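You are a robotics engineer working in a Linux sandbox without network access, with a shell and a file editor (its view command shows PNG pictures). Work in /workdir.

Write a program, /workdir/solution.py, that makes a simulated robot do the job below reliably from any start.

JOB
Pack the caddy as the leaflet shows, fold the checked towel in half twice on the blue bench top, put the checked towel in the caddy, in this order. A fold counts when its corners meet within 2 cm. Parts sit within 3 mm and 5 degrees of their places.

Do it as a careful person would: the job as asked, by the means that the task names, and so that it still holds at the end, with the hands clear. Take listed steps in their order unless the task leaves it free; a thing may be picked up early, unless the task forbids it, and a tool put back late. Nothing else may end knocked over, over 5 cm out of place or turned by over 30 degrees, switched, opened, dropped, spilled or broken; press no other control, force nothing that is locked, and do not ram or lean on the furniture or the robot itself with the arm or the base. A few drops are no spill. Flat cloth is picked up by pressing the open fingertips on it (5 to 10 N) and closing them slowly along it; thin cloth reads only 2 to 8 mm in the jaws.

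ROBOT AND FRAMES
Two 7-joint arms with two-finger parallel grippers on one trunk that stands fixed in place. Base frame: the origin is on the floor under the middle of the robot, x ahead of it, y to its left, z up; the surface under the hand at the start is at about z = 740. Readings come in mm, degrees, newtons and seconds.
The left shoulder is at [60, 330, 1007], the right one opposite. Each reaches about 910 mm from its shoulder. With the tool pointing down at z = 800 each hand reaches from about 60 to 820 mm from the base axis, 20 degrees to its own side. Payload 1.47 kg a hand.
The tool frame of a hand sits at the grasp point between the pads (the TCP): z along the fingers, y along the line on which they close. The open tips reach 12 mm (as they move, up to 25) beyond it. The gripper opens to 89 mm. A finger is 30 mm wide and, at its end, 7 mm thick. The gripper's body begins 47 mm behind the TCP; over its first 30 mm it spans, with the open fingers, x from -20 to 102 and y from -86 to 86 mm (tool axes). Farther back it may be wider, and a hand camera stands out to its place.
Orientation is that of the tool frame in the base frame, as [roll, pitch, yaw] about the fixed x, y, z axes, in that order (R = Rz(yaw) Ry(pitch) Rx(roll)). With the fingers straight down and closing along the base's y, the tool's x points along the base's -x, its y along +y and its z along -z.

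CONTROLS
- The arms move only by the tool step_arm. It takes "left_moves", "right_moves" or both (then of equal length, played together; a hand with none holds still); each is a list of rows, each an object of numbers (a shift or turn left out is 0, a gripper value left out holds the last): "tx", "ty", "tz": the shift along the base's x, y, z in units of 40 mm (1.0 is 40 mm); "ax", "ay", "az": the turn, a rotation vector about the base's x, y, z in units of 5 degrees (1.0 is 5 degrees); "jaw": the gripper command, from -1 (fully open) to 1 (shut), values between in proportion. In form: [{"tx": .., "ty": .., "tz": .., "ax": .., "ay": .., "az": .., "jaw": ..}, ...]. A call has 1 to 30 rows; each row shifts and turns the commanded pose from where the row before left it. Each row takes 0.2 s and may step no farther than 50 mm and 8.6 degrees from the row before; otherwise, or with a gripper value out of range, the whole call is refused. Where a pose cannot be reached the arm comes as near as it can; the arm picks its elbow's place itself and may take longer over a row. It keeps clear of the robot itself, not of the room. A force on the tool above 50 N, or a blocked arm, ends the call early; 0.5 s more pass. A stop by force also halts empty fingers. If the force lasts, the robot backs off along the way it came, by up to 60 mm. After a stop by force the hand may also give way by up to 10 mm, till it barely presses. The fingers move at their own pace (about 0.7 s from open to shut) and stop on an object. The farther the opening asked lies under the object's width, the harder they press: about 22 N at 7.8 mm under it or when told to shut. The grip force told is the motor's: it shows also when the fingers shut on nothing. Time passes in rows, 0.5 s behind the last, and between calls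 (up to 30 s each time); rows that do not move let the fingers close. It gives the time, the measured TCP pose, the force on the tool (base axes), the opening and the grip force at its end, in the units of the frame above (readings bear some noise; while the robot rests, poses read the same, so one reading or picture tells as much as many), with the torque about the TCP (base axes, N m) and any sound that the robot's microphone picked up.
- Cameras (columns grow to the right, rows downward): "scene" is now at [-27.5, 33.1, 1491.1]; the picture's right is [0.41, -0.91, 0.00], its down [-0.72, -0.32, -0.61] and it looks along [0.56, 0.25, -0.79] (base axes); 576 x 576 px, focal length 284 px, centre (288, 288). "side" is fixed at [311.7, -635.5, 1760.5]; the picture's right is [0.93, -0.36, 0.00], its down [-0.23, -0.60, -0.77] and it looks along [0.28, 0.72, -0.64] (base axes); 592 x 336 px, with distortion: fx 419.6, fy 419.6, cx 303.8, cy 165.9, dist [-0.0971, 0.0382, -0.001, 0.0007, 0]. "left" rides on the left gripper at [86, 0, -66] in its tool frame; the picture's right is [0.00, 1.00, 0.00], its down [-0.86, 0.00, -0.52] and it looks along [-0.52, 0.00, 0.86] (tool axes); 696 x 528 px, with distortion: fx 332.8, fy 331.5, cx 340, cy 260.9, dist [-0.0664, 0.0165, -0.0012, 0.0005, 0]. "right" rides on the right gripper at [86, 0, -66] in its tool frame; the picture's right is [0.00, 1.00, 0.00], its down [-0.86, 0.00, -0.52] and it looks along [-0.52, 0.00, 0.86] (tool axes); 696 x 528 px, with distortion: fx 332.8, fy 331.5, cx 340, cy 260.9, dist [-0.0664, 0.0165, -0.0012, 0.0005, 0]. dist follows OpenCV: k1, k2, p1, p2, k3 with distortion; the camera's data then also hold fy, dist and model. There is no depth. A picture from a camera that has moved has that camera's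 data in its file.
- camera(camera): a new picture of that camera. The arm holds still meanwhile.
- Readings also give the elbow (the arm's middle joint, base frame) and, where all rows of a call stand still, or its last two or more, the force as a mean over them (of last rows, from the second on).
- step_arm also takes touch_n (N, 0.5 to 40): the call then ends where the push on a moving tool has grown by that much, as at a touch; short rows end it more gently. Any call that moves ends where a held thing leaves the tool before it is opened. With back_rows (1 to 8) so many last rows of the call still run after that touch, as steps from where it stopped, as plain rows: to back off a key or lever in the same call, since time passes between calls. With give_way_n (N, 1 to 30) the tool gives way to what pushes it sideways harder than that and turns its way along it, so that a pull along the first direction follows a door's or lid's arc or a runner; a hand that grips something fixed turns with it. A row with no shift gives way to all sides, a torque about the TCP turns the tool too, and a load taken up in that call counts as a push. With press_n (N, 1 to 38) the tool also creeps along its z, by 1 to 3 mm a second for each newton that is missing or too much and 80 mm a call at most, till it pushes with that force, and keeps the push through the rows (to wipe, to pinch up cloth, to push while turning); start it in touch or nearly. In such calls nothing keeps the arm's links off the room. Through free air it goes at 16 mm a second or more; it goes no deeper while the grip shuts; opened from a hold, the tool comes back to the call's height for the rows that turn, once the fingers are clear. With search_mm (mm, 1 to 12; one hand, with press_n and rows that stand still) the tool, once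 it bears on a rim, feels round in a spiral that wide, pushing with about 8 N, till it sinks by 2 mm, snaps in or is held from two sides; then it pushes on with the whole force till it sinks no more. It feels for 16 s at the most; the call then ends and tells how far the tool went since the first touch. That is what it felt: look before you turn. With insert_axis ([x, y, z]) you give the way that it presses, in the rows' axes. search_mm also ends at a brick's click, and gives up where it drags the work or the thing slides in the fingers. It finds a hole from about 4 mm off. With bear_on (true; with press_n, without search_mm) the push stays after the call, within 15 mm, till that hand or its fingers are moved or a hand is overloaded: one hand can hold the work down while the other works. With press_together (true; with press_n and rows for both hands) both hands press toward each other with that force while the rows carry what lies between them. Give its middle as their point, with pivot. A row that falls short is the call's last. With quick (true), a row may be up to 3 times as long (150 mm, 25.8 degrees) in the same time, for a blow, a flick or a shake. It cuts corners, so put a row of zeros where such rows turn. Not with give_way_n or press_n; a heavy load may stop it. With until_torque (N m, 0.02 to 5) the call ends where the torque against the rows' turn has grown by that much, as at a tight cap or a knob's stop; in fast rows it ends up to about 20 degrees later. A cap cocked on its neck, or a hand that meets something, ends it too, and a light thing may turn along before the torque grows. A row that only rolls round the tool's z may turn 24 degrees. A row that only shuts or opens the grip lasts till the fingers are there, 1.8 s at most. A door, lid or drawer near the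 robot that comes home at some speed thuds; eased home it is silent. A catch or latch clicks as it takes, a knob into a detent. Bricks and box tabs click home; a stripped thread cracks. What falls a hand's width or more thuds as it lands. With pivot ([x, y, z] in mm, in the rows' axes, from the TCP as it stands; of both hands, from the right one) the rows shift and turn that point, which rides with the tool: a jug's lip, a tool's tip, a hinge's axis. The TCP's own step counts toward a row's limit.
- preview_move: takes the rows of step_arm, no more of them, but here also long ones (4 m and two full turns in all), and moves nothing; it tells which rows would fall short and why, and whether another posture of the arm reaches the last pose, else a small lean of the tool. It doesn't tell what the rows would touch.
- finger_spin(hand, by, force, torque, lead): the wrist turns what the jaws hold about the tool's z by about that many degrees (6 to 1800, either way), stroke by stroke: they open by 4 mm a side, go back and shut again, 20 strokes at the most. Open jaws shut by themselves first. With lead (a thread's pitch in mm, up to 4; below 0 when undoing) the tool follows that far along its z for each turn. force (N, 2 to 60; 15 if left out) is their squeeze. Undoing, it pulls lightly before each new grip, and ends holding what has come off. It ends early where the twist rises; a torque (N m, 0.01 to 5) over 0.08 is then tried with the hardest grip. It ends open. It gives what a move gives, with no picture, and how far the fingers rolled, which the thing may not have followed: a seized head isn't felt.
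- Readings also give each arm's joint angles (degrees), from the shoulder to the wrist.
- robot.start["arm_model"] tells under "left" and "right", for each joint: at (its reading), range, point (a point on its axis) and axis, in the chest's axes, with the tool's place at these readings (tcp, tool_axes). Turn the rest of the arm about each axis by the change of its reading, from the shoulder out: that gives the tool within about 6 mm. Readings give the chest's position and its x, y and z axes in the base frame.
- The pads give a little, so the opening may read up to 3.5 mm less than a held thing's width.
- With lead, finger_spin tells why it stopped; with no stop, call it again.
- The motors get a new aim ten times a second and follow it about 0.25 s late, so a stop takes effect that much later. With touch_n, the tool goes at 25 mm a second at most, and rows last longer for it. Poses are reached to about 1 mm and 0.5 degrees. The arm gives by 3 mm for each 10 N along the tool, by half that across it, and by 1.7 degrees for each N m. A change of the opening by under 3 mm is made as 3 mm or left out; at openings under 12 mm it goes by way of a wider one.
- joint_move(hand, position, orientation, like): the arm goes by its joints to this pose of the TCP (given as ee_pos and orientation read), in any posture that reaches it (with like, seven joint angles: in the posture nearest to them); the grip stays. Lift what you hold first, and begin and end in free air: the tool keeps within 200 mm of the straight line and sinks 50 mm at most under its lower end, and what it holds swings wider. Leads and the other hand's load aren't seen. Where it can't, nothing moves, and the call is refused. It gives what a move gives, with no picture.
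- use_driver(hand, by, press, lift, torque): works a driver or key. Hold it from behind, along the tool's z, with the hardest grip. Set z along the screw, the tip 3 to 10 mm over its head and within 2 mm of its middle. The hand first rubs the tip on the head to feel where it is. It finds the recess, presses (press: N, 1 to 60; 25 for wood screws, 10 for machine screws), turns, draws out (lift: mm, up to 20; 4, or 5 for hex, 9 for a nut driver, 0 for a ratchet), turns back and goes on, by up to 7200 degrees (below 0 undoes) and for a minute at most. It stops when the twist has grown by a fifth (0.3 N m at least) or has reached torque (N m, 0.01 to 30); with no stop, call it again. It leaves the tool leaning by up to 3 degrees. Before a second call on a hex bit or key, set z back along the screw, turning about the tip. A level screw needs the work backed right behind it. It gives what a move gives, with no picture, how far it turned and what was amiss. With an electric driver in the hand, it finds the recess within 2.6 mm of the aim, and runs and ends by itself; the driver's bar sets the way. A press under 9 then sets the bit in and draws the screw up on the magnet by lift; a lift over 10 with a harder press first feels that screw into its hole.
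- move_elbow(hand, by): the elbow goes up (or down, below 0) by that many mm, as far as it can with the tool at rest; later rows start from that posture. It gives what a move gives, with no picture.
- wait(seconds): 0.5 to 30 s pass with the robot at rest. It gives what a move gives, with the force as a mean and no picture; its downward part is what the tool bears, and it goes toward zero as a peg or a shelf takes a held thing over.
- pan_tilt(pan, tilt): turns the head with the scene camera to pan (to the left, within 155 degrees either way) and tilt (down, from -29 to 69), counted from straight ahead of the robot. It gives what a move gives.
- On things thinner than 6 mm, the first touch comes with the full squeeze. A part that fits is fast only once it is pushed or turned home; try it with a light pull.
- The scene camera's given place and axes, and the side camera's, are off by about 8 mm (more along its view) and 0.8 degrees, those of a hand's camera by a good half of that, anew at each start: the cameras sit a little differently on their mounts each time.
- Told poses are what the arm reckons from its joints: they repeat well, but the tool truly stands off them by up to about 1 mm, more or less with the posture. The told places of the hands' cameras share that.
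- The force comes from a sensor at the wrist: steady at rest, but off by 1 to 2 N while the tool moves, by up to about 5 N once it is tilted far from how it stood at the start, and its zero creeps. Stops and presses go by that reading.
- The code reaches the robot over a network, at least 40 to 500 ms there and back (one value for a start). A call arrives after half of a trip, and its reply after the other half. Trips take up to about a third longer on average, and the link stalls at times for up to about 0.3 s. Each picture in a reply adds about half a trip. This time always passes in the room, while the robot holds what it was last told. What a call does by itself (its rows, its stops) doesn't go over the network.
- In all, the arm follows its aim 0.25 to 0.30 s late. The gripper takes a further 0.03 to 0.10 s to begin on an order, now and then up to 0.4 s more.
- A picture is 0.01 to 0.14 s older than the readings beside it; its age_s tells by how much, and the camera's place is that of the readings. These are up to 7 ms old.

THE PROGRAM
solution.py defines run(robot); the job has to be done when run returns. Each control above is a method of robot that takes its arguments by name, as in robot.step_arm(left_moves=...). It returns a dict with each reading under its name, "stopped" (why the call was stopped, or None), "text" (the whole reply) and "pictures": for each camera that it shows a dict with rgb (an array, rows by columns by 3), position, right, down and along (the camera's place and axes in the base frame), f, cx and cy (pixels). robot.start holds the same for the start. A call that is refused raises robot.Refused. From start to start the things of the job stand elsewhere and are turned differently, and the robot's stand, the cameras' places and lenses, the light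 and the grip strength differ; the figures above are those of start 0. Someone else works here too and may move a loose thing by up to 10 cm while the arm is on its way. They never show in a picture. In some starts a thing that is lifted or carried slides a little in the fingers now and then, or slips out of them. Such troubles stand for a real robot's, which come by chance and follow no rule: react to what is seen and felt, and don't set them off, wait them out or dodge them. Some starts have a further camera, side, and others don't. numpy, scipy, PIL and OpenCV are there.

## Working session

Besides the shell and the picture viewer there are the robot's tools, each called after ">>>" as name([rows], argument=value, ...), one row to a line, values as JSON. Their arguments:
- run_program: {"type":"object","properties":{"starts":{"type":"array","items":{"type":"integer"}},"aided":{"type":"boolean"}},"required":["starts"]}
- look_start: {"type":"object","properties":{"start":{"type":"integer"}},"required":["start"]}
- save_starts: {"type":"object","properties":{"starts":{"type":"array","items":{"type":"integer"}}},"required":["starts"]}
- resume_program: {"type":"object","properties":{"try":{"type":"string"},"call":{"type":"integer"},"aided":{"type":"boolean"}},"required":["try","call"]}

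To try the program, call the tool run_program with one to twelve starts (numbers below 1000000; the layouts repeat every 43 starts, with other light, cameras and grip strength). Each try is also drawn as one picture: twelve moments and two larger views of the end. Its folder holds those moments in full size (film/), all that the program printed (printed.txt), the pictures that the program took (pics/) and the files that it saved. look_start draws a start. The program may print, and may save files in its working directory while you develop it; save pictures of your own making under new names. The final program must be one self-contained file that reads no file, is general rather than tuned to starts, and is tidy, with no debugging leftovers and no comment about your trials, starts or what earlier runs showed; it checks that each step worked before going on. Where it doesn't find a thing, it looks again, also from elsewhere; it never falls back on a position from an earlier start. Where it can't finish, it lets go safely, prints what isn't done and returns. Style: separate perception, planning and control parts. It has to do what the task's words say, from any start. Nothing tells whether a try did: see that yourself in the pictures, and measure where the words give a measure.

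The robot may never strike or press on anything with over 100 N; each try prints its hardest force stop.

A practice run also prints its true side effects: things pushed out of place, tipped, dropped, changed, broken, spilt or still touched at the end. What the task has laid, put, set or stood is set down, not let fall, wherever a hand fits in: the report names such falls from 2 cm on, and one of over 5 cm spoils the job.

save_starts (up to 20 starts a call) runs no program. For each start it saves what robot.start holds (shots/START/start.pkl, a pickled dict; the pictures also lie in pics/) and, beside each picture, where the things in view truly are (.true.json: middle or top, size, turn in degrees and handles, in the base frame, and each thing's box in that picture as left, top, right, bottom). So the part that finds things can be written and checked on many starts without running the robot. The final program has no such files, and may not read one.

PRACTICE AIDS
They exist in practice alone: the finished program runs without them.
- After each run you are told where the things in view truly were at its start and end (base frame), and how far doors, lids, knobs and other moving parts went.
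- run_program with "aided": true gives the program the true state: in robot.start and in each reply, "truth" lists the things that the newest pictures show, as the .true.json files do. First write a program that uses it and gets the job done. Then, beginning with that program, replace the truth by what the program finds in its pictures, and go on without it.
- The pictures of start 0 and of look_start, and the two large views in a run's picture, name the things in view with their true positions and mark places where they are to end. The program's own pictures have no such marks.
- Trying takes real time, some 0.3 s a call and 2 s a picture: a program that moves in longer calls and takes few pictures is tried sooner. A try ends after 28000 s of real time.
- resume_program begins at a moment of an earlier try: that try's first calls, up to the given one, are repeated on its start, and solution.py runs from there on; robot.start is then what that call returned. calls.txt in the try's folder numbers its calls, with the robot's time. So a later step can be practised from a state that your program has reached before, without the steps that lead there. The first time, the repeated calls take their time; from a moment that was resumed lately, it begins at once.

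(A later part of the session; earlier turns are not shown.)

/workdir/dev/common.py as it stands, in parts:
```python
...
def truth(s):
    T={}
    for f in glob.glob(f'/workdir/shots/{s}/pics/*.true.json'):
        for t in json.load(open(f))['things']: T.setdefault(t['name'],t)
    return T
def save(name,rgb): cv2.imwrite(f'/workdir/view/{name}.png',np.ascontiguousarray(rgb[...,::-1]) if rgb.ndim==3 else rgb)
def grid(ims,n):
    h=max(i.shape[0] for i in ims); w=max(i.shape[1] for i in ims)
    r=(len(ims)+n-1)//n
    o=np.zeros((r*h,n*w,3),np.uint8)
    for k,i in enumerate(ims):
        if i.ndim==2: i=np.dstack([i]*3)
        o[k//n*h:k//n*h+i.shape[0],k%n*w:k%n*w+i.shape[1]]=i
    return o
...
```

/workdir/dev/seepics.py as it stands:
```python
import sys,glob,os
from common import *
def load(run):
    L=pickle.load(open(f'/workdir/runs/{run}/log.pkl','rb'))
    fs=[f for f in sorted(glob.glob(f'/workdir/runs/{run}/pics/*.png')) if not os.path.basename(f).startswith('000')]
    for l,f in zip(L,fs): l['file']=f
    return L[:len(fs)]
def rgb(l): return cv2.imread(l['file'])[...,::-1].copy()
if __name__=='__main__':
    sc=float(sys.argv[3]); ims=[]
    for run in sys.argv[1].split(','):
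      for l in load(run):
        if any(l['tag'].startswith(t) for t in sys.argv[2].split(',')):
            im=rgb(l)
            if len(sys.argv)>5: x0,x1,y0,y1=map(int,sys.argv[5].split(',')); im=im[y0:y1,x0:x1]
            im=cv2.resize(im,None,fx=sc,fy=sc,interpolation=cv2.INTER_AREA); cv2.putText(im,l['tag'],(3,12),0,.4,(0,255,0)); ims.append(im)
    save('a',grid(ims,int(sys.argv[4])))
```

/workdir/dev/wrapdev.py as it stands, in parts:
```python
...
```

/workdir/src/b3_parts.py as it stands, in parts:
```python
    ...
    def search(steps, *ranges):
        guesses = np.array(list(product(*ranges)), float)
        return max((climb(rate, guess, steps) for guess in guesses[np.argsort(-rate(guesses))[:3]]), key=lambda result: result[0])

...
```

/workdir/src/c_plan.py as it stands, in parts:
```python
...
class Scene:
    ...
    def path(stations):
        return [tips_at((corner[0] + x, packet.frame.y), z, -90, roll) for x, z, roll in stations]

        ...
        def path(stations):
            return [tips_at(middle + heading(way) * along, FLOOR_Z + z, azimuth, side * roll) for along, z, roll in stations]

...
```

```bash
            self.carry(part, grasp, shifted(seated_pose(), z=depth + 35))
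            part, grasp, view = self.inspect(part, grasp)
            before = scene.caddy
            if not self.lookout.follow_caddy([view], part):
                raise Trouble("the caddy is not where it was")
            if length(scene.caddy.to_base(kind.seat) - before.to_base(kind.seat)) > 12:
                ranked = rank_poses(scene, [standing_pose(part, grasp, seated(kind, scene.caddy).foot, choice)
                                            for choice in azimuths(scene.caddy.to_base(kind.seat))], release_opening(kind), 110)
                azimuth = ranked[0][1][3] if ranked else azimuth
                continue
            home = seated_pose()
            hands.move("left", shifted(home, z=depth + 25), step=15)
            hands.feel("left", shifted(home, z=-8), 3, step=3)
            if hands.pose("left")[2] > home[2] + 2:
                hands.push_home("left", radius)
            if not hands.holds("left"):
                raise Trouble("it slipped out")
            if hands.pose("left")[2] < home[2] + 7:
                return
        raise Trouble("it does not go into its seat")

    def set_down(self, part, grasp, release, goal):
        """Brings the held part to a free spot and lowers it till it rests."""
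        self.carry(part, grasp, shifted(release, z=40))
        part, grasp, _ = self.inspect(part, grasp)
        if not goal.lying:
            release = standing_pose(part, grasp, goal.foot, release[3])
        self.hands.move("left", shifted(release, z=25), step=15)
        self.hands.feel("left", shifted(release, z=-10), 3, step=3)


# ======================================================================================
# The job: the towel
# ======================================================================================

class Folder:
    """Folds the towel with both hands and lays it in the tray."""

    def __init__(self, hands, lookout):
        self.hands, self.lookout, self.scene = hands, lookout, lookout.scene
        self.towel = self.scene.towel
        self.flat_size = None

    def measure(self, near, yaw, z=4.0):
        self.towel = self.lookout.measure_towel(np.asarray(near)[:2], yaw, z)
        return self.towel

    def rest_right_hand(self):
        pose = self.hands.pose("right")
        self.hands.move("right", pose_of(pose[0], pose[1] - 60, max(pose[2], 200), pose[3]), RIGHT_REST, opening=FULL_OPENING)

    def fold_once(self):
        hands, scene = self.hands, self.scene
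        for _ in range(4):
            flat = self.measure(self.towel.frame.origin if self.towel else WORK_MIDDLE, 0, TOWEL_Z)
            self.flat_size = flat.size if self.flat_size is None else self.flat_size
            plan = plan_first_fold(flat, scene.corner)
            self.lookout.go(shifted(plan["approach"]["left"][0], z=60), 52)
            hands.move("right", shifted(plan["approach"]["right"][0], y=-60, z=100), opening=52)
            hands.move_both(plan["approach"])
            for hand in SIDE:
                hands.feel(hand, plan["touch"][hand][0], 3, step=2.5)
            hands.grip(SIDE, [52, 52, 52, *range(47, 13, -5), 0, 0, 0, 0], press_n=7)
            if self.both_hold() and not hands.play(hands.rows(plan["peel"], 10, 8)) and self.both_hold():
                break
            print("The towel was not pinched with both hands; trying again.")
            hands.play(hands.rows({hand: [shifted(path[-1], z=-8)] for hand, path in plan["approach"].items()}, 10, 8))
            hands.grip(SIDE, [20, 35, 52])
            hands.move_both({hand: path[:1] for hand, path in plan["approach"].items()})
            self.rest_right_hand()
        else:
            raise Trouble("the towel could not be pinched")
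        hands.move_both(plan["lift"], step=22, settle=3)
        hands.move_both(plan["lay"], step=15)
        hands.grip(SIDE, [15, 30])
        hands.move_both(plan["leave"], step=15)
        self.rest_right_hand()
        strip = self.measure(scene.corner + (175, self.flat_size[1] / 2 - OVERHANG), 0)
        self.check_fold(strip.size, self.flat_size / (2, 1), (9, 17))

    def both_hold(self):
        return all(1.2 < self.hands.opening(hand) < 9 for hand in SIDE)

    @staticmethod
    def check_fold(size, expected, allowed):
        if np.any(size - expected > allowed) or np.any(size - expected < -20):
            raise Trouble(f"the folded towel measures {size.round()} mm instead of {expected.round()}")

    def fold_again(self):
        hands, corner = self.hands, self.scene.corner
        for _ in range(4):
            strip = self.towel
            error = strip.frame.y - strip.size[1] / 2 - (corner[1] - OVERHANG)
            if abs(error) > 8 or abs(strip.frame.yaw) > 4:
                self.slide(strip.frame.origin - (0, error), 0)
                continue
            plan = plan_second_fold(strip, corner)
            self.lookout.go(pose_of(330, corner[1] + 520, 260, -60), FULL_OPENING)
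            hands.move("right", shifted(plan["approach"][0], z=80), *plan["approach"], opening=55)
            hands.move("right", *plan["grasp"], step=10)
            hands.shut(["right"], 47, 10, 8)
            if 1.2 < hands.opening("right") < 14:
                break
            print("The strip's end was not grasped; trying again.")
            hands.grip(["right"], [25, 40, 55])
            hands.move("right", *plan["approach"][::-1], step=15)
            self.rest_right_hand()
            self.measure(strip.frame.origin, 0)
        else:
            raise Trouble("the strip's end could not be grasped")
        hands.move("right", *plan["fold"], step=25)
        hands.grip(["right"], [15, 30])
        hands.move("right", *plan["leave"], step=15)
        self.rest_right_hand()
        packet = self.measure(strip.frame.to_base((0, strip.size[1] / 4)), 90)
        self.check_fold(packet.size, self.flat_size[::-1] / 2, (6, 15))

    def slide(self, place, yaw):
        """Presses on the towel with spread fingertips and slides it to a place and a yaw."""
        hands, frame = self.hands, self.towel.frame
        turn = float(np.clip(wrap(yaw - frame.yaw), -110, 110))
        azimuth = -60 - turn / 2
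        azimuth += (frame.yaw - azimuth + 90) % 180 - 90
        self.lookout.go(tips_at(frame.origin, 17, azimuth), 80)
        hands.feel("left", tips_at(frame.origin, -14, azimuth), 2, step=2.5)
        start = hands.pose("left")
        poses = [start, *between(start, start + pose_of(*(place - frame.origin), 0, turn), 12, 5)]
        hands.play({"left": pause(3) + [row_from(a, b) for a, b in zip(poses, poses[1:])] + pause(2)}, press_n=5)
        hands.move("left", shifted(hands.pose("left"), z=50))
        self.measure(place, frame.yaw + turn)

    def bring_to_edge(self):
        """Slides the folded towel till its loose end hangs over the bench's near edge."""
        corner = self.scene.corner
        for _ in range(5):
            frame, size = self.towel.frame, self.towel.size
            place = np.array([corner[0] - OVERHANG + size[0] / 2, max(60, corner[1] + 105)])
            turn = abs(wrap(180 - frame.yaw))
            if turn < 3 and abs(frame.x - place[0]) < 4 and abs(frame.y - place[1]) < 40:
                return
            self.slide(place + (60 * (turn > 20), 0), 180)
        raise Trouble("the towel could not be slid to the bench's edge")

    def put_in_caddy(self):
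        hands, scene, lookout = self.hands, self.scene, self.lookout
        if not lookout.follow_caddy(lookout.look_down_on(at_height(scene.caddy.origin, BLOCK_Z), [0], 330)):
            lookout.follow_caddy(lookout.look_from(OVERVIEW))
        hanging = self.towel.size[0] - OVERHANG + 2
        laying = plan_packet_laying(scene, hanging)
        for _ in range(3):
            self.bring_to_edge()
            plan = plan_packet_grasp(self.towel, scene.corner)
            lookout.go(plan["approach"][0], 55)
            hands.move("left", *plan["approach"][1:])
            hands.move("left", *plan["grasp"], step=10)
            hands.shut(["left"], 47, 10, 8)
            if 3 < hands.opening("left") < 16:
                break
            print("The folded towel was not grasped; trying again.")
            hands.grip(["left"], [25, 40, 55])
            hands.move("left", *plan["approach"][::-1], step=15)
            self.measure(self.towel.frame.origin, 180)
        else:
            raise Trouble("the folded towel could not be grasped")
        hands.move("left", *plan["lift"], step=20)
        points = np.concatenate([hand_points(5), box_points((-72, -8, TIP_LENGTH), (72, 8, TIP_LENGTH + hanging), 18)])
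        upright = laying["hover"][0] * (1, 1, 1, 1, 1, 0) + pose_of(0, 0, 12)
        hands.move("left", *plan_route(scene, "left", hands.pose("left"), upright, points, 50), step=30)
        hands.move("left", *laying["hover"], settle=4)
        hands.move("left", *laying["lay"], step=18)
        hands.grip(["left"], [15, 30])
        hands.move("left", *laying["leave"], step=12)
        self.check_in_tray()

    def check_in_tray(self):
        caddy = self.scene.caddy
        packet = self.measure(caddy.to_base(TRAY_MIDDLE), caddy.yaw, FLOOR_Z + 5)
        if np.any(np.abs(caddy.to_local(packet.corners) - TRAY_MIDDLE) > np.add(TRAY_HALF, 6)):
            raise Trouble("the towel is not wholly in the tray")
        self.check_fold(packet.size, self.flat_size[::-1] / 2, (12, 17))


def run(robot):
    hands = Hands(robot)
    lookout = Lookout(hands)
    to_do = ["the first fold", "the second fold", "putting the towel in the caddy"]
    try:
        start = {hand: hands.pose(hand) for hand in SIDE}
        hands.move_both({hand: [pose_of(*pose[:2], max(pose[2], 310), *pose[3:])] for hand, pose in start.items()})
        hands.move("right", pose_of(*RIGHT_REST[:3], start["right"][3]), RIGHT_REST)
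        lookout.survey()
        Packer(hands, lookout).pack_all()
        folder = Folder(hands, lookout)
        lookout.scene.towel = None
        for step in (folder.fold_once, folder.fold_again, folder.put_in_caddy):
            step()
            to_do.pop(0)
    except (Trouble, robot.Refused) as trouble:
        print(f"Giving up: {trouble}.")
        for hand in SIDE:
            hands.put_down(hand)
    to_do[:0] = [f"packing the {kind.name}" for kind in KINDS if kind not in lookout.scene.packed]
    print("Not done: " + ", ".join(to_do) + "." if to_do else "The job is done.")
EOF
python - <<'EOF'
s=open('/workdir/src/c_plan.py').read()
s=s.replace('''def rank_poses(''','''def headroom(part):
    """How far the hand rises from a grasp to be well clear of the part."""
    return 2 * part.kind.radius + 30 if part.lying else part.kind.height - part.kind.tip_height + 22


def rank_poses(''')
s=s.replace('def rank_poses(scene, poses, opening, headroom):','def rank_poses(scene, poses, opening, rise):').replace('also headroom higher','also rise higher').replace('shifted(pose, z=headroom)','shifted(pose, z=rise)')
open('/workdir/src/c_plan.py','w').write(s)
s=open('/workdir/src/b4_bench.py').read()
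s=s.replace('''@dataclass(frozen=True)
class Cloth''','''def shows_all_round(views, outline, z):
    """Whether the pictures show what lies just outside the outline, so that it is not cut short."""
    outside = at_height(outline + 5 * unit(outline - outline.mean(0)), z)
    return np.mean(sum(view.sample(view.free, view.project(outside)) for view in views) < 0.5) < 0.01


@dataclass(frozen=True)
class Cloth''')
open('/workdir/src/b4_bench.py','w').write(s)
EOF
cat > dev/wrapdev.py <<'EOF'


# ---------------------------------------------------------------- development logging
import pickle, time, traceback, builtins
_f=open('log.txt','w'); LOG=[]; _H=[None]
def log(*a): builtins.print('%6.1f'%(_H[0].state['t'] if _H[0] else 0),*a,file=_f,flush=True)
def print(*a): log('PRINT',*a); builtins.print(*[str(x)[:160] for x in a])
def _r(x):
    if isinstance(x,Part): return '%s@%s%s'%(x.kind.name[:4],x.foot.round(1).tolist(),'' if x.lean<.5 else ' ax%s'%x.axis.round(2).tolist())
    if isinstance(x,Frame): return 'F(%.1f,%.1f,%.1f)'%(x.x,x.y,x.yaw)
    if isinstance(x,Cloth): return 'Cloth(%s,%s)'%(_r(x.frame),x.size.round().tolist())
    if isinstance(x,Kind): return x.name
    if isinstance(x,np.ndarray): return str(x.round(1).tolist()) if x.size<9 else '[..]'
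    if isinstance(x,(float,np.floating)): return '%.2f'%x
    if isinstance(x,(tuple,list)): return '('+' '.join(_r(i) for i in x[:8])+')'
    if isinstance(x,(int,str,bool,np.bool_)) or x is None: return str(x)
    return '.'
_depth=[0]
def _trace(owner,name,args=True,quiet=False):
    f=getattr(owner,name) if owner else globals()[name]
    def g(*a,**k):
        if owner: log('>',name,_r(a[1:]) if args else '')
        _depth[0]+=quiet
        try: r=f(*a,**k)
        finally: _depth[0]-=quiet
        if r is not None and not _depth[0]: log('  ',name,_r(r) )
        return r
    setattr(owner,name,g) if owner else globals().__setitem__(name,g)
for n in ('fit_caddy','outline_caddy','find_leaflet','find_bench_corner','refine_part','climb','shows_all_round'): _trace(None,n,quiet=n=='refine_part')
_trace(None,'search_part',quiet=True); _trace(None,'refine_held_part')
for n in ('search_for','follow_parts','note_packed','measure_towel'): _trace(Lookout,n)
for n in ('transfer','take','seat','set_down'): _trace(Packer,n)
for n in ('fold_once','fold_again','slide','put_in_caddy'): _trace(Folder,n)
_play=Hands.play
def play(self,rows,**o):
    _H[0]=self; r=_play(self,rows,**o); s=self.state
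    for h in rows: log('   .',h[0],len(rows[h]),*o.items(),self.pose(h).round(1).tolist(),'F',s[h+'_contact_force'],'w',s[h+'_grip_width'],s[h+'_gripper_force'],'q',np.round(s[h+'_joint angles']).astype(int).tolist(),r or '')
    return r
Hands.play=play
def picture(self):
    r=self.robot.camera(camera='left'); p=dict(r['pictures']['left']); p.pop('rgb')
    tag=[f.name for f in traceback.extract_stack() if f.name in('survey','calibrate','approach','inspect','transfer','search_for','pack_all','fold_once','fold_again','slide','put_in_caddy','check_in_tray')][-1]
    LOG.append(dict(tag=tag,pic=p,pose=self.pose('left'),w=self.opening('left'),truth=r.get('truth'),mount=_L[0].mount,gains=_L[0].gains,t=self.state['t'])); pickle.dump(LOG,open('log.pkl','wb')); log('PIC',len(LOG)-1,tag)
    return r['pictures']['left']
Hands.picture=picture
_L=[None]; _init=Lookout.__init__
def _i(self,h): _init(self,h); _L[0]=self
Lookout.__init__=_i
_run=run
def run(robot):
    try: _run(robot)
    except Exception as e: log(traceback.format_exc()); builtins.print('EXC',repr(e)[:200],[f.name for f in traceback.extract_tb(e.__traceback__)][-3:])
EOF
cat > build.sh <<'EOF'
#!/bin/bash
# build.sh [final]
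cd /workdir; python - "$@" <<'PY'
import sys
parts=['a_base','b1_view','b2_caddy','b3_parts','b4_bench','c_plan','d_ctrl','e_job']
s='\n\n\n'.join(open(f'src/{p}.py').read().strip('\n') for p in parts)+'\n'
if 'final' not in sys.argv: s+=open('dev/wrapdev.py').read()
for a in sys.argv[1:]:
    if a.endswith('.py'): s+=open(a).read()
open('solution.py','w').write(s); compile(s,'s','exec'); print(len(s.splitlines()),'lines')
PY
EOF
chmod +x build.sh; ./build.sh; cd /tmp; python -c "exec(open('/workdir/solution.py').read())"; python -m pyflakes /workdir/solution.py 2>/dev/null | head
```

```text
1729 lines
```

>>> run_program(starts=[11,30], aided=true)

```text
start 11: the program ran to its end; ended at 403 s after 194 calls; force stops 0; side effects: none; picture: runs/023_start11/film.png
truly, at the start (base frame, mm): wooden caddy middle [392.0, 657.0, 861.0], turned -154.0 degrees; oil bottle middle [618.0, 53.0, 890.0], turned 4.0 degrees; tape roll middle [698.0, 380.0, 844.0], turned -95.0 degrees; round capacitor middle [583.0, 170.0, 869.0], turned 86.0 degrees; pocket torch middle [631.0, 318.0, 890.0], turned 97.0 degrees; grease tin middle [558.0, 335.0, 858.0], turned -81.0 degrees; solder tube middle [537.0, 206.0, 872.0], turned -22.0 degrees; copper wire reel middle [519.0, -26.0, 860.0], turned 65.0 degrees; fuse tube middle [633.0, 196.0, 862.0], turned -80.0 degrees; checked towel middle [323.0, 149.0, 836.0], its own corners [[177.0, -25.0, 836.0], [456.0, -32.0, 836.0], [461.0, 322.0, 836.0], [192.0, 332.0, 836.0]], 99% lying open; blue bench top top [585.0, 395.0, 835.0], turned -90.0 degrees; caddy top [366.0, 710.0, 843.0], turned -154.0 degrees; caddy leaflet middle [706.0, 651.0, 968.0], turned -90.0 degrees; open fan base middle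 [540.0, -490.0, 775.0], turned -90.0 degrees; run capacitor middle [480.0, -278.0, 749.0], turned -82.0 degrees
truly, at the end (base frame, mm): wooden caddy middle [392.0, 657.0, 861.0], turned -154.0 degrees; oil bottle middle [532.0, 585.0, 898.0], turned 80.0 degrees; tape roll middle [474.0, 557.0, 874.0], turned -130.0 degrees; round capacitor middle [418.0, 529.0, 877.0], turned 152.0 degrees; pocket torch middle [363.0, 503.0, 898.0], turned 131.0 degrees; grease tin middle [504.0, 639.0, 866.0], turned -167.0 degrees; solder tube middle [446.0, 612.0, 880.0], turned 28.0 degrees; copper wire reel middle [392.0, 584.0, 868.0], turned 170.0 degrees; fuse tube middle [336.0, 559.0, 870.0], turned 13.0 degrees; checked towel middle [245.0, 61.0, 838.0], its own corners [[160.0, 124.0, 838.0], [160.0, 127.0, 836.0], [162.0, 129.0, 835.0], [162.0, 127.0, 833.0]], 28% lying open; blue bench top top [585.0, 395.0, 835.0], turned -90.0 degrees; caddy top [366.0, 710.0, 843.0], turned -154.0 degrees; open fan base middle [540.0, -490.0, 775.0], turned -90.0 degrees
Giving up: the left hand did not get to its pose.
Not done: putting the towel in the caddy.

start 30: the program ran to its end; ended at 775 s after 407 calls; force stops 0; side effects: none; picture: runs/023_start30/film.png
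truly, at the start (base frame, mm): wooden caddy middle [424.0, 663.0, 861.0], turned 2.0 degrees; oil bottle middle [707.0, 111.0, 890.0], turned -11.0 degrees; tape roll middle [685.0, 471.0, 844.0], turned 127.0 degrees; round capacitor middle [624.0, 96.0, 869.0], turned 35.0 degrees; pocket torch middle [544.0, 237.0, 890.0], turned -89.0 degrees; grease tin middle [547.0, 428.0, 858.0], turned -175.0 degrees; solder tube middle [634.0, 273.0, 872.0], turned -32.0 degrees; copper wire reel middle [786.0, 274.0, 860.0], turned -16.0 degrees; fuse tube middle [529.0, 17.0, 862.0], turned 143.0 degrees; checked towel middle [338.0, 266.0, 836.0], its own corners [[190.0, 94.0, 836.0], [469.0, 83.0, 836.0], [478.0, 437.0, 836.0], [209.0, 450.0, 836.0]], 100% lying open; blue bench top top [585.0, 495.0, 835.0], turned -90.0 degrees; caddy top [426.0, 605.0, 843.0], turned 2.0 degrees; run capacitor middle [480.0, -178.0, 749.0], turned -82.0 degrees; speed switch middle [560.0, -183.0, 750.0], turned -96.0 degrees
truly, at the end (base frame, mm): wooden caddy middle [423.0, 660.0, 861.0], turned 2.0 degrees; oil bottle middle [325.0, 783.0, 898.0], turned 67.0 degrees; tape roll middle [388.0, 784.0, 874.0], turned -82.0 degrees; round capacitor middle [450.0, 787.0, 877.0], turned -153.0 degrees; pocket torch middle [512.0, 791.0, 898.0], turned -33.0 degrees; grease tin middle [478.0, 595.0, 866.0], turned 170.0 degrees; solder tube middle [391.0, 724.0, 880.0], turned 54.0 degrees; copper wire reel middle [453.0, 726.0, 868.0], turned -4.0 degrees; fuse tube middle [514.0, 729.0, 870.0], turned -132.0 degrees; checked towel middle [245.0, 62.0, 838.0], its own corners [[158.0, 122.0, 839.0], [158.0, 128.0, 836.0], [163.0, 130.0, 836.0], [163.0, 129.0, 834.0]], 28%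 lying open; blue bench top top [585.0, 495.0, 835.0], turned -90.0 degrees; caddy top [426.0, 602.0, 843.0], turned 2.0 degrees; open fan base middle [540.0, -390.0, 775.0], turned -90.0 degrees
Packing the grease tin: stopped in row 11 (left hand): the held thing left the tool; the commanded pose is now the measured one.
Packing the grease tin: the grease tin is nowhere to be seen.
Packing the grease tin: the grease tin is nowhere to be seen.
Packing the grease tin: the grease tin is nowhere to be seen.
Packing the grease tin: the grease tin is nowhere to be seen.
Packing the grease tin: the grease tin is nowhere to be seen.
Packing the grease tin: the grease tin is nowhere to be seen.
Packing the grease tin: the grease tin is nowhere to be seen.
Packing the grease tin: the grease tin is nowhere to be seen.
Packing the grease tin: the grease tin is nowhere to be seen.
Packing the grease tin: the grease tin is nowhere to be seen.
Packing the grease tin: the grease tin is nowhere to be seen.
Giving up: the left hand did not get to its pose.
Not done: packing the grease tin, putting the towel in the caddy.
```

```bash
cd /workdir/runs; tail -22 023_start11/log.txt | cut -c1-210; grep -n -B8 -A22 "PRINT Packing the grease tin: stopped" 023_start30/log.txt | cut -c1-200
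```

```text
 380.6    . l 7 [221.0, 63.0, 310.5, -3.6, 20.7, 0.0] F [0.6, 0.5, -0.6] w 88.8 0.0 q [107, -42, -19, 123, -33, 96, 85] 
 380.6 PIC 48 slide
 380.6    shows_all_round True
 380.6    measure_towel Cloth(F(308.0,59.2,180.0),[180.0, 140.0])
 380.6 > slide ([246.5, 60.0] 180)
 383.1    . l 8 [307.6, 59.8, 42.0, -0.1, -0.0, 0.3] F [0.3, 0.4, -0.2] w 79.9 0.0 q [115, -29, -65, 144, -33, 54, 73] 
 386.0    . l 13 ('touch_n', 2) [307.6, 58.8, 19.8, -0.2, 0.1, 0.3] F [0.0, 0.6, 1.0] w 79.9 0.5 q [117, -25, -69, 146, -32, 48, 72] stopped in row 12 (left hand): the force on the tool changed by as much as wa
 388.9    . l 11 ('press_n', 5) [247.5, 58.7, 18.5, -0.2, 0.2, 0.2] F [2.3, 0.9, 5.8] w 80.9 2.0 q [111, -29, -57, 153, -33, 49, 81] 
 389.9    . l 2 [245.9, 59.8, 65.8, -0.2, 0.2, 0.0] F [0.2, 0.4, -0.3] w 79.9 0.0 q [109, -36, -50, 149, -32, 60, 81] 
 389.9 > measure_towel ([246.5, 60.0] 180.00 4.00)
 392.1    . l 7 [161.6, 69.3, 312.0, -9.7, 21.0, -0.3] F [0.5, 0.1, -0.4] w 88.8 0.1 q [110, -45, -12, 126, -30, 97, 87] 
 392.1 PIC 49 slide
 392.1    shows_all_round True
 392.1    measure_towel Cloth(F(248.7,59.2,180.5),[183.0, 141.0])
 395.3    . l 11 [241.0, 59.9, 174.7, -89.9, -0.1, 0.0] F [0.1, 0.2, -0.3] w 54.8 0.1 q [133, -60, -51, 134, -42, 93, 9] 
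 397.3    . l 9 [127.5, 59.3, 77.6, -90.1, -0.2, 50.3] F [0.4, 0.0, -0.3] w 54.8 0.0 q [141, -25, -28, 156, -54, 85, 53] 
 397.3 PRINT Giving up: the left hand did not get to its pose.
 399.0    . l 3 [127.7, 59.5, 77.7, -90.1, -0.2, 50.2] F [0.5, 0.1, -0.2] w 74.9 0.0 q [141, -25, -28, 156, -54, 85, 53] 
 400.8    . l 6 [128.2, 59.6, 170.1, -90.2, -0.2, 50.1] F [0.4, 0.0, -0.3] w 74.9 0.0 q [140, -35, -21, 148, -51, 99, 43] 
 402.1    . r 3 [330.1, -480.2, 299.3, -19.9, -0.1, 0.1] F [-0.4, 0.3, -0.1] w 88.8 0.0 q [12, -36, -26, 117, -15, 96, 9] 
 402.9    . r 1 [330.1, -480.2, 299.3, -19.9, -0.1, 0.1] F [-0.3, 0.0, -0.3] w 88.8 0.0 q [12, -36, -26, 117, -15, 96, 9] 
 402.9 PRINT Not done: putting the towel in the caddy.
202- 199.7    refine_part (0.84 grea@[546.4, 427.9, 0.0])
203- 199.7 > take (grea@[546.4, 427.9, 0.0] [543.6, 427.4, 52.0, 11.4, 15.0, 0.0])
204- 201.2    . l 1 [543.3, 428.1, 87.3, 11.7, 14.9, 0.1] F [0.2, -0.2, -0.1] w 65.9 0.1 q [2, -2, -14, 132, -1, 35, 1] 
205- 203.6    . l 8 ('touch_n', 6) [543.6, 426.7, 51.8, 11.2, 14.9, 0.1] F [0.0, 0.2, 0.2] w 65.9 0.0 q [2, 2, -14, 134, 1, 29, -1] 
206- 206.6    . l 8 [543.8, 426.8, 52.3, 11.3, 14.9, 0.1] F [0.0, 0.0, 0.4] w 47.6 21.0 q [2, 2, -14, 134, 1, 29, -1] 
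207- 206.6    take (grea@[546.5, 427.4, -0.0] [543.8, 426.8, 52.3, 11.3, 14.9, 0.1])
208- 206.6 > seat (grea@[546.5, 427.4, -0.0] [543.8, 426.8, 52.3, 11.3, 14.9, 0.1] 65.74)
209- 209.5    . l 18 [441.7, 562.1, 142.4, 36.6, 14.9, 0.0] F [-0.2, -0.1, -0.2] w 0.0 16.0 q [-10, -16, -20, 135, -10, 45, 13] stopped in row 11 (left hand): the held thing left the tool; the command
210: 209.5 PRINT Packing the grease tin: stopped in row 11 (left hand): the held thing left the tool; the commanded pose is now the measured one.
211- 211.4    . l 3 [441.9, 561.9, 142.3, 36.5, 14.9, 0.1] F [-0.1, -0.2, -0.4] w 20.0 0.0 q [-10, -16, -20, 135, -10, 45, 13] 
212- 212.6    . l 2 [441.9, 562.4, 170.5, 36.5, 14.9, 0.1] F [-0.3, -0.2, -0.2] w 20.0 0.1 q [-10, -17, -19, 132, -10, 50, 13] 
213- 212.6 > search_for (grease tin [443.9, 563.8, 113.6])
214- 214.2    . l 4 [420.8, 512.3, 226.9, 66.6, 21.2, -0.3] F [-0.1, 0.1, -0.4] w 88.8 0.1 q [-16, -27, -2, 132, -19, 61, 55] 
215- 214.2 PIC 23 search_for
216- 217.2    . l 9 [388.8, 566.8, 227.8, -3.9, 20.9, 0.5] F [0.0, 0.5, -0.1] w 88.8 0.1 q [4, -35, -37, 132, -10, 60, -31] 
217- 217.2 PIC 24 search_for
218- 217.2    fit_caddy (F(423.1,660.5,2.5) -1.31 [] 0.85)
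219- 217.2    search_part (0.00 None)
220- 217.2    search_part (0.00 None)
221- 219.5    . l 5 [399.3, 620.8, 345.5, 25.2, 35.9, -0.5] F [0.0, -0.3, -0.2] w 88.8 0.2 q [-7, -35, -28, 124, -11, 52, -6] 
222- 219.5 PIC 25 search_for
223- 222.7    . l 9 [449.8, 299.9, 324.2, -0.3, 39.9, 0.5] F [0.1, 0.3, -0.2] w 88.8 0.0 q [6, -46, 0, 140, -5, 46, 8] 
224- 222.7 PIC 26 search_for
225- 225.5    . l 8 [429.8, 19.5, 325.5, -14.8, 36.1, -0.3] F [-0.2, -0.3, 0.0] w 88.8 0.0 q [11, -26, 29, 121, -4, 49, 28] 
226- 225.5 PIC 27 search_for
227- 227.8    . l 5 [349.3, 170.0, 300.4, -10.2, 15.1, -0.2] F [-0.1, -0.1, -0.1] w 88.8 0.0 q [14, -40, 11, 127, 4, 78, 14] 
228- 227.8 PIC 28 search_for
229- 227.8    fit_caddy (F(423.6,660.6,2.5) -0.90 [] 0.85)
230- 227.8 > note_packed ((. . . .) (grease tin))
231- 227.8    refine_part (0.59 grea@[333.0, 715.8, 8.0])
232- 227.8    refine_part (0.34 grea@[329.2, 720.3, 30.0])
```

```bash
cd /workdir/dev; python - <<'EOF'
from seepics import *
L=load('023_start30'); i=[k for k,l in enumerate(L) if l['tag']=='search_for'][0]
print([ (t['centre'],t['tilt']) for t in L[i]['truth'] if t['name']=='grease tin'])
save('a',grid([rgb(L[i]),rgb(L[i+1])],2))
EOF
```

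```text
[([479.0, 595.0, 866.0], 180)]
```

View /workdir/view/a.png

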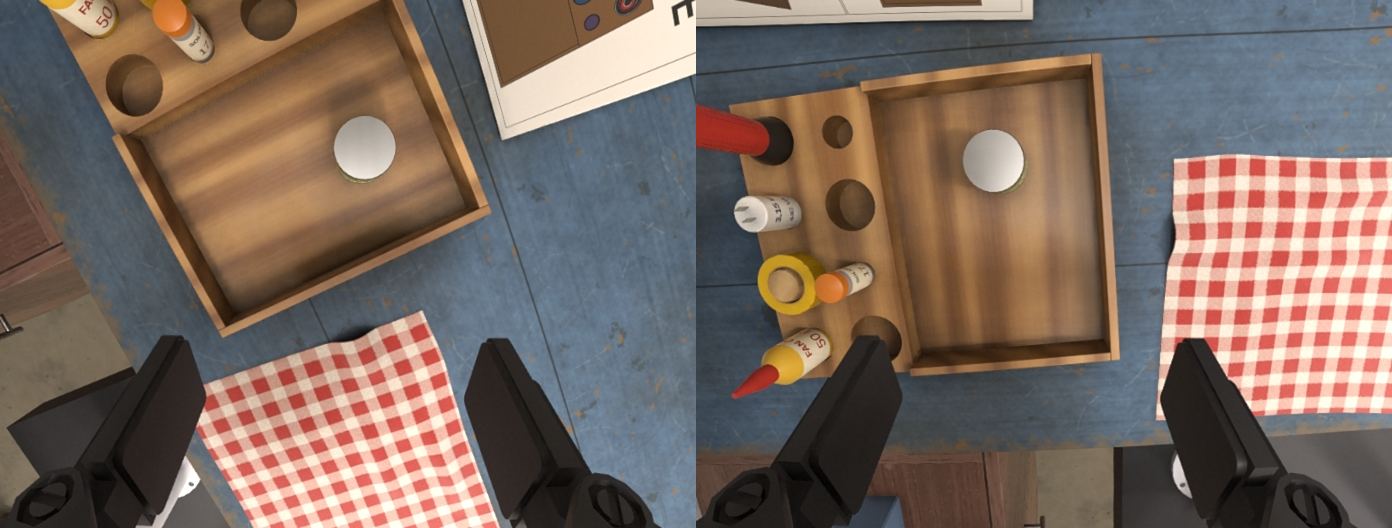

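```bash
cd /workdir/runs; python - <<'EOF'
import glob,re,sys
sys.path.insert(0,'/workdir/dev')
from common import truth
for f in sorted(glob.glob('020_*/log.txt')+glob.glob('019_*/log.txt')):
    s=int(f.split('start')[1].split('/')[0])%43; xe=truth(s)['blue bench top']['top'][0]-405
    if xe>200: continue
    L=[l for l in open(f) if l.startswith('left') and re.search(r'\[[\d\.\-]+, [\d\.\-]+, [\d\.\-]+, -(89|90)\.\d, [\d\.\-]+, [456]\d\.\d\]',l)]
    print(f,xe); print(''.join(l[:170]+'\n' for l in L[:2]),end='')
EOF
tail -14 023_start30/log.txt | head -4 | cut -c1-170
```

```text
019_start32/log.txt 180.0
left t 102.1 [129.2, 60.6, 915.9, -89.8, -0.1, 51.2] err [15.0, 0.1, 59.9, 0.2, -0.1, -6.8] q [44, -57, 69, 161, 1, 55, 5] F [-0.1, 0.3, -0.2] M [-0.04, -0.04, -0.06] w 5
left t 104.6 [155.1, 61.0, 847.9, -90.2, -0.0, 57.8] err [-0.1, 0.5, -0.1, -0.2, -0.0, -0.2] q [31, -54, 90, 164, 0, 41, 17] F [-0.3, 0.1, 0.0] M [-0.02, -0.05, -0.04] w 
020_start1/log.txt 180.0
left t 105.2 [123.1, 59.8, 901.9, -90.3, 0.1, 48.3] err [7.4, 0.1, 43.8, -0.3, 0.1, -3.7] q [50, -46, 62, 161, -9, 54, 15] F [0.4, -0.2, 0.2] M [0.03, 0.04, 0.02] w 54.8 
left t 107.4 [155.8, 59.7, 850.3, -89.6, -0.2, 51.8] err [-0.9, -0.0, 0.2, 0.4, -0.2, -0.2] q [34, -42, 77, 165, -15, 42, 24] F [0.3, -0.1, 0.1] M [0.01, 0.03, 0.01] w 54
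020_start3/log.txt 180.0
left t 95.5 [132.8, 59.8, 923.1, -90.0, -0.2, 51.5] err [19.0, 0.6, 67.9, 0.0, -0.2, -8.5] q [51, -46, 59, 160, -15, 57, 16] F [-0.6, 0.2, -0.4] M [-0.02, -0.1, -0.03] w 
left t 97.8 [154.5, 59.0, 846.9, -89.9, -0.0, 59.8] err [-0.3, -0.2, -0.4, 0.1, -0.0, -0.2] q [29, -41, 86, 162, -22, 45, 35] F [-1.2, 0.1, -0.1] M [-0.01, -0.1, 0.0] w 5
020_start30/log.txt 180.0
left t 104.1 [133.6, 58.3, 925.1, -89.8, 0.3, 51.4] err [19.8, -0.2, 69.9, 0.2, 0.3, -8.6] q [48, -50, 62, 160, -10, 56, 12] F [-0.2, 0.3, 0.2] M [-0.03, -0.01, -0.03] w 
left t 107.1 [155.4, 58.6, 847.4, -89.9, -0.2, 59.9] err [0.6, 0.1, 0.1, 0.1, -0.2, -0.1] q [29, -57, 93, 163, 3, 42, 16] F [-0.1, 0.3, -0.1] M [-0.03, -0.04, -0.03] w 54
020_start42/log.txt 180.0
left t 110.0 [131.1, 60.3, 920.7, -89.9, 0.2, 51.8] err [17.3, 0.1, 65.5, 0.1, 0.2, -8.2] q [50, -49, 62, 161, -12, 56, 15] F [-0.1, 0.0, 0.0] M [0.02, 0.0, 0.0] w 54.9 0
left t 112.7 [155.6, 60.2, 847.2, -90.2, 0.2, 60.1] err [0.8, -0.0, -0.0, -0.2, 0.2, 0.1] q [30, -45, 88, 163, -16, 43, 31] F [-0.1, -0.5, 0.1] M [0.05, 0.0, 0.07] w 54.9
 760.5    . l 2 [247.1, 60.7, 66.7, 0.3, 0.3, -0.1] F [0.0, 0.1, -0.2] w 79.9 0.0 q [20, -28, 34, 150, 18, 54, 41] 
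 760.5 > measure_towel ([247.2, 60.0] 180.00 4.00)
 762.7    . l 7 [162.0, 69.7, 311.5, -9.7, 21.0, -0.1] F [0.3, -0.3, -0.2] w 88.8 0.0 q [28, -56, 29, 128, 10, 87, 41] 
 762.7 PIC 145 slide
```

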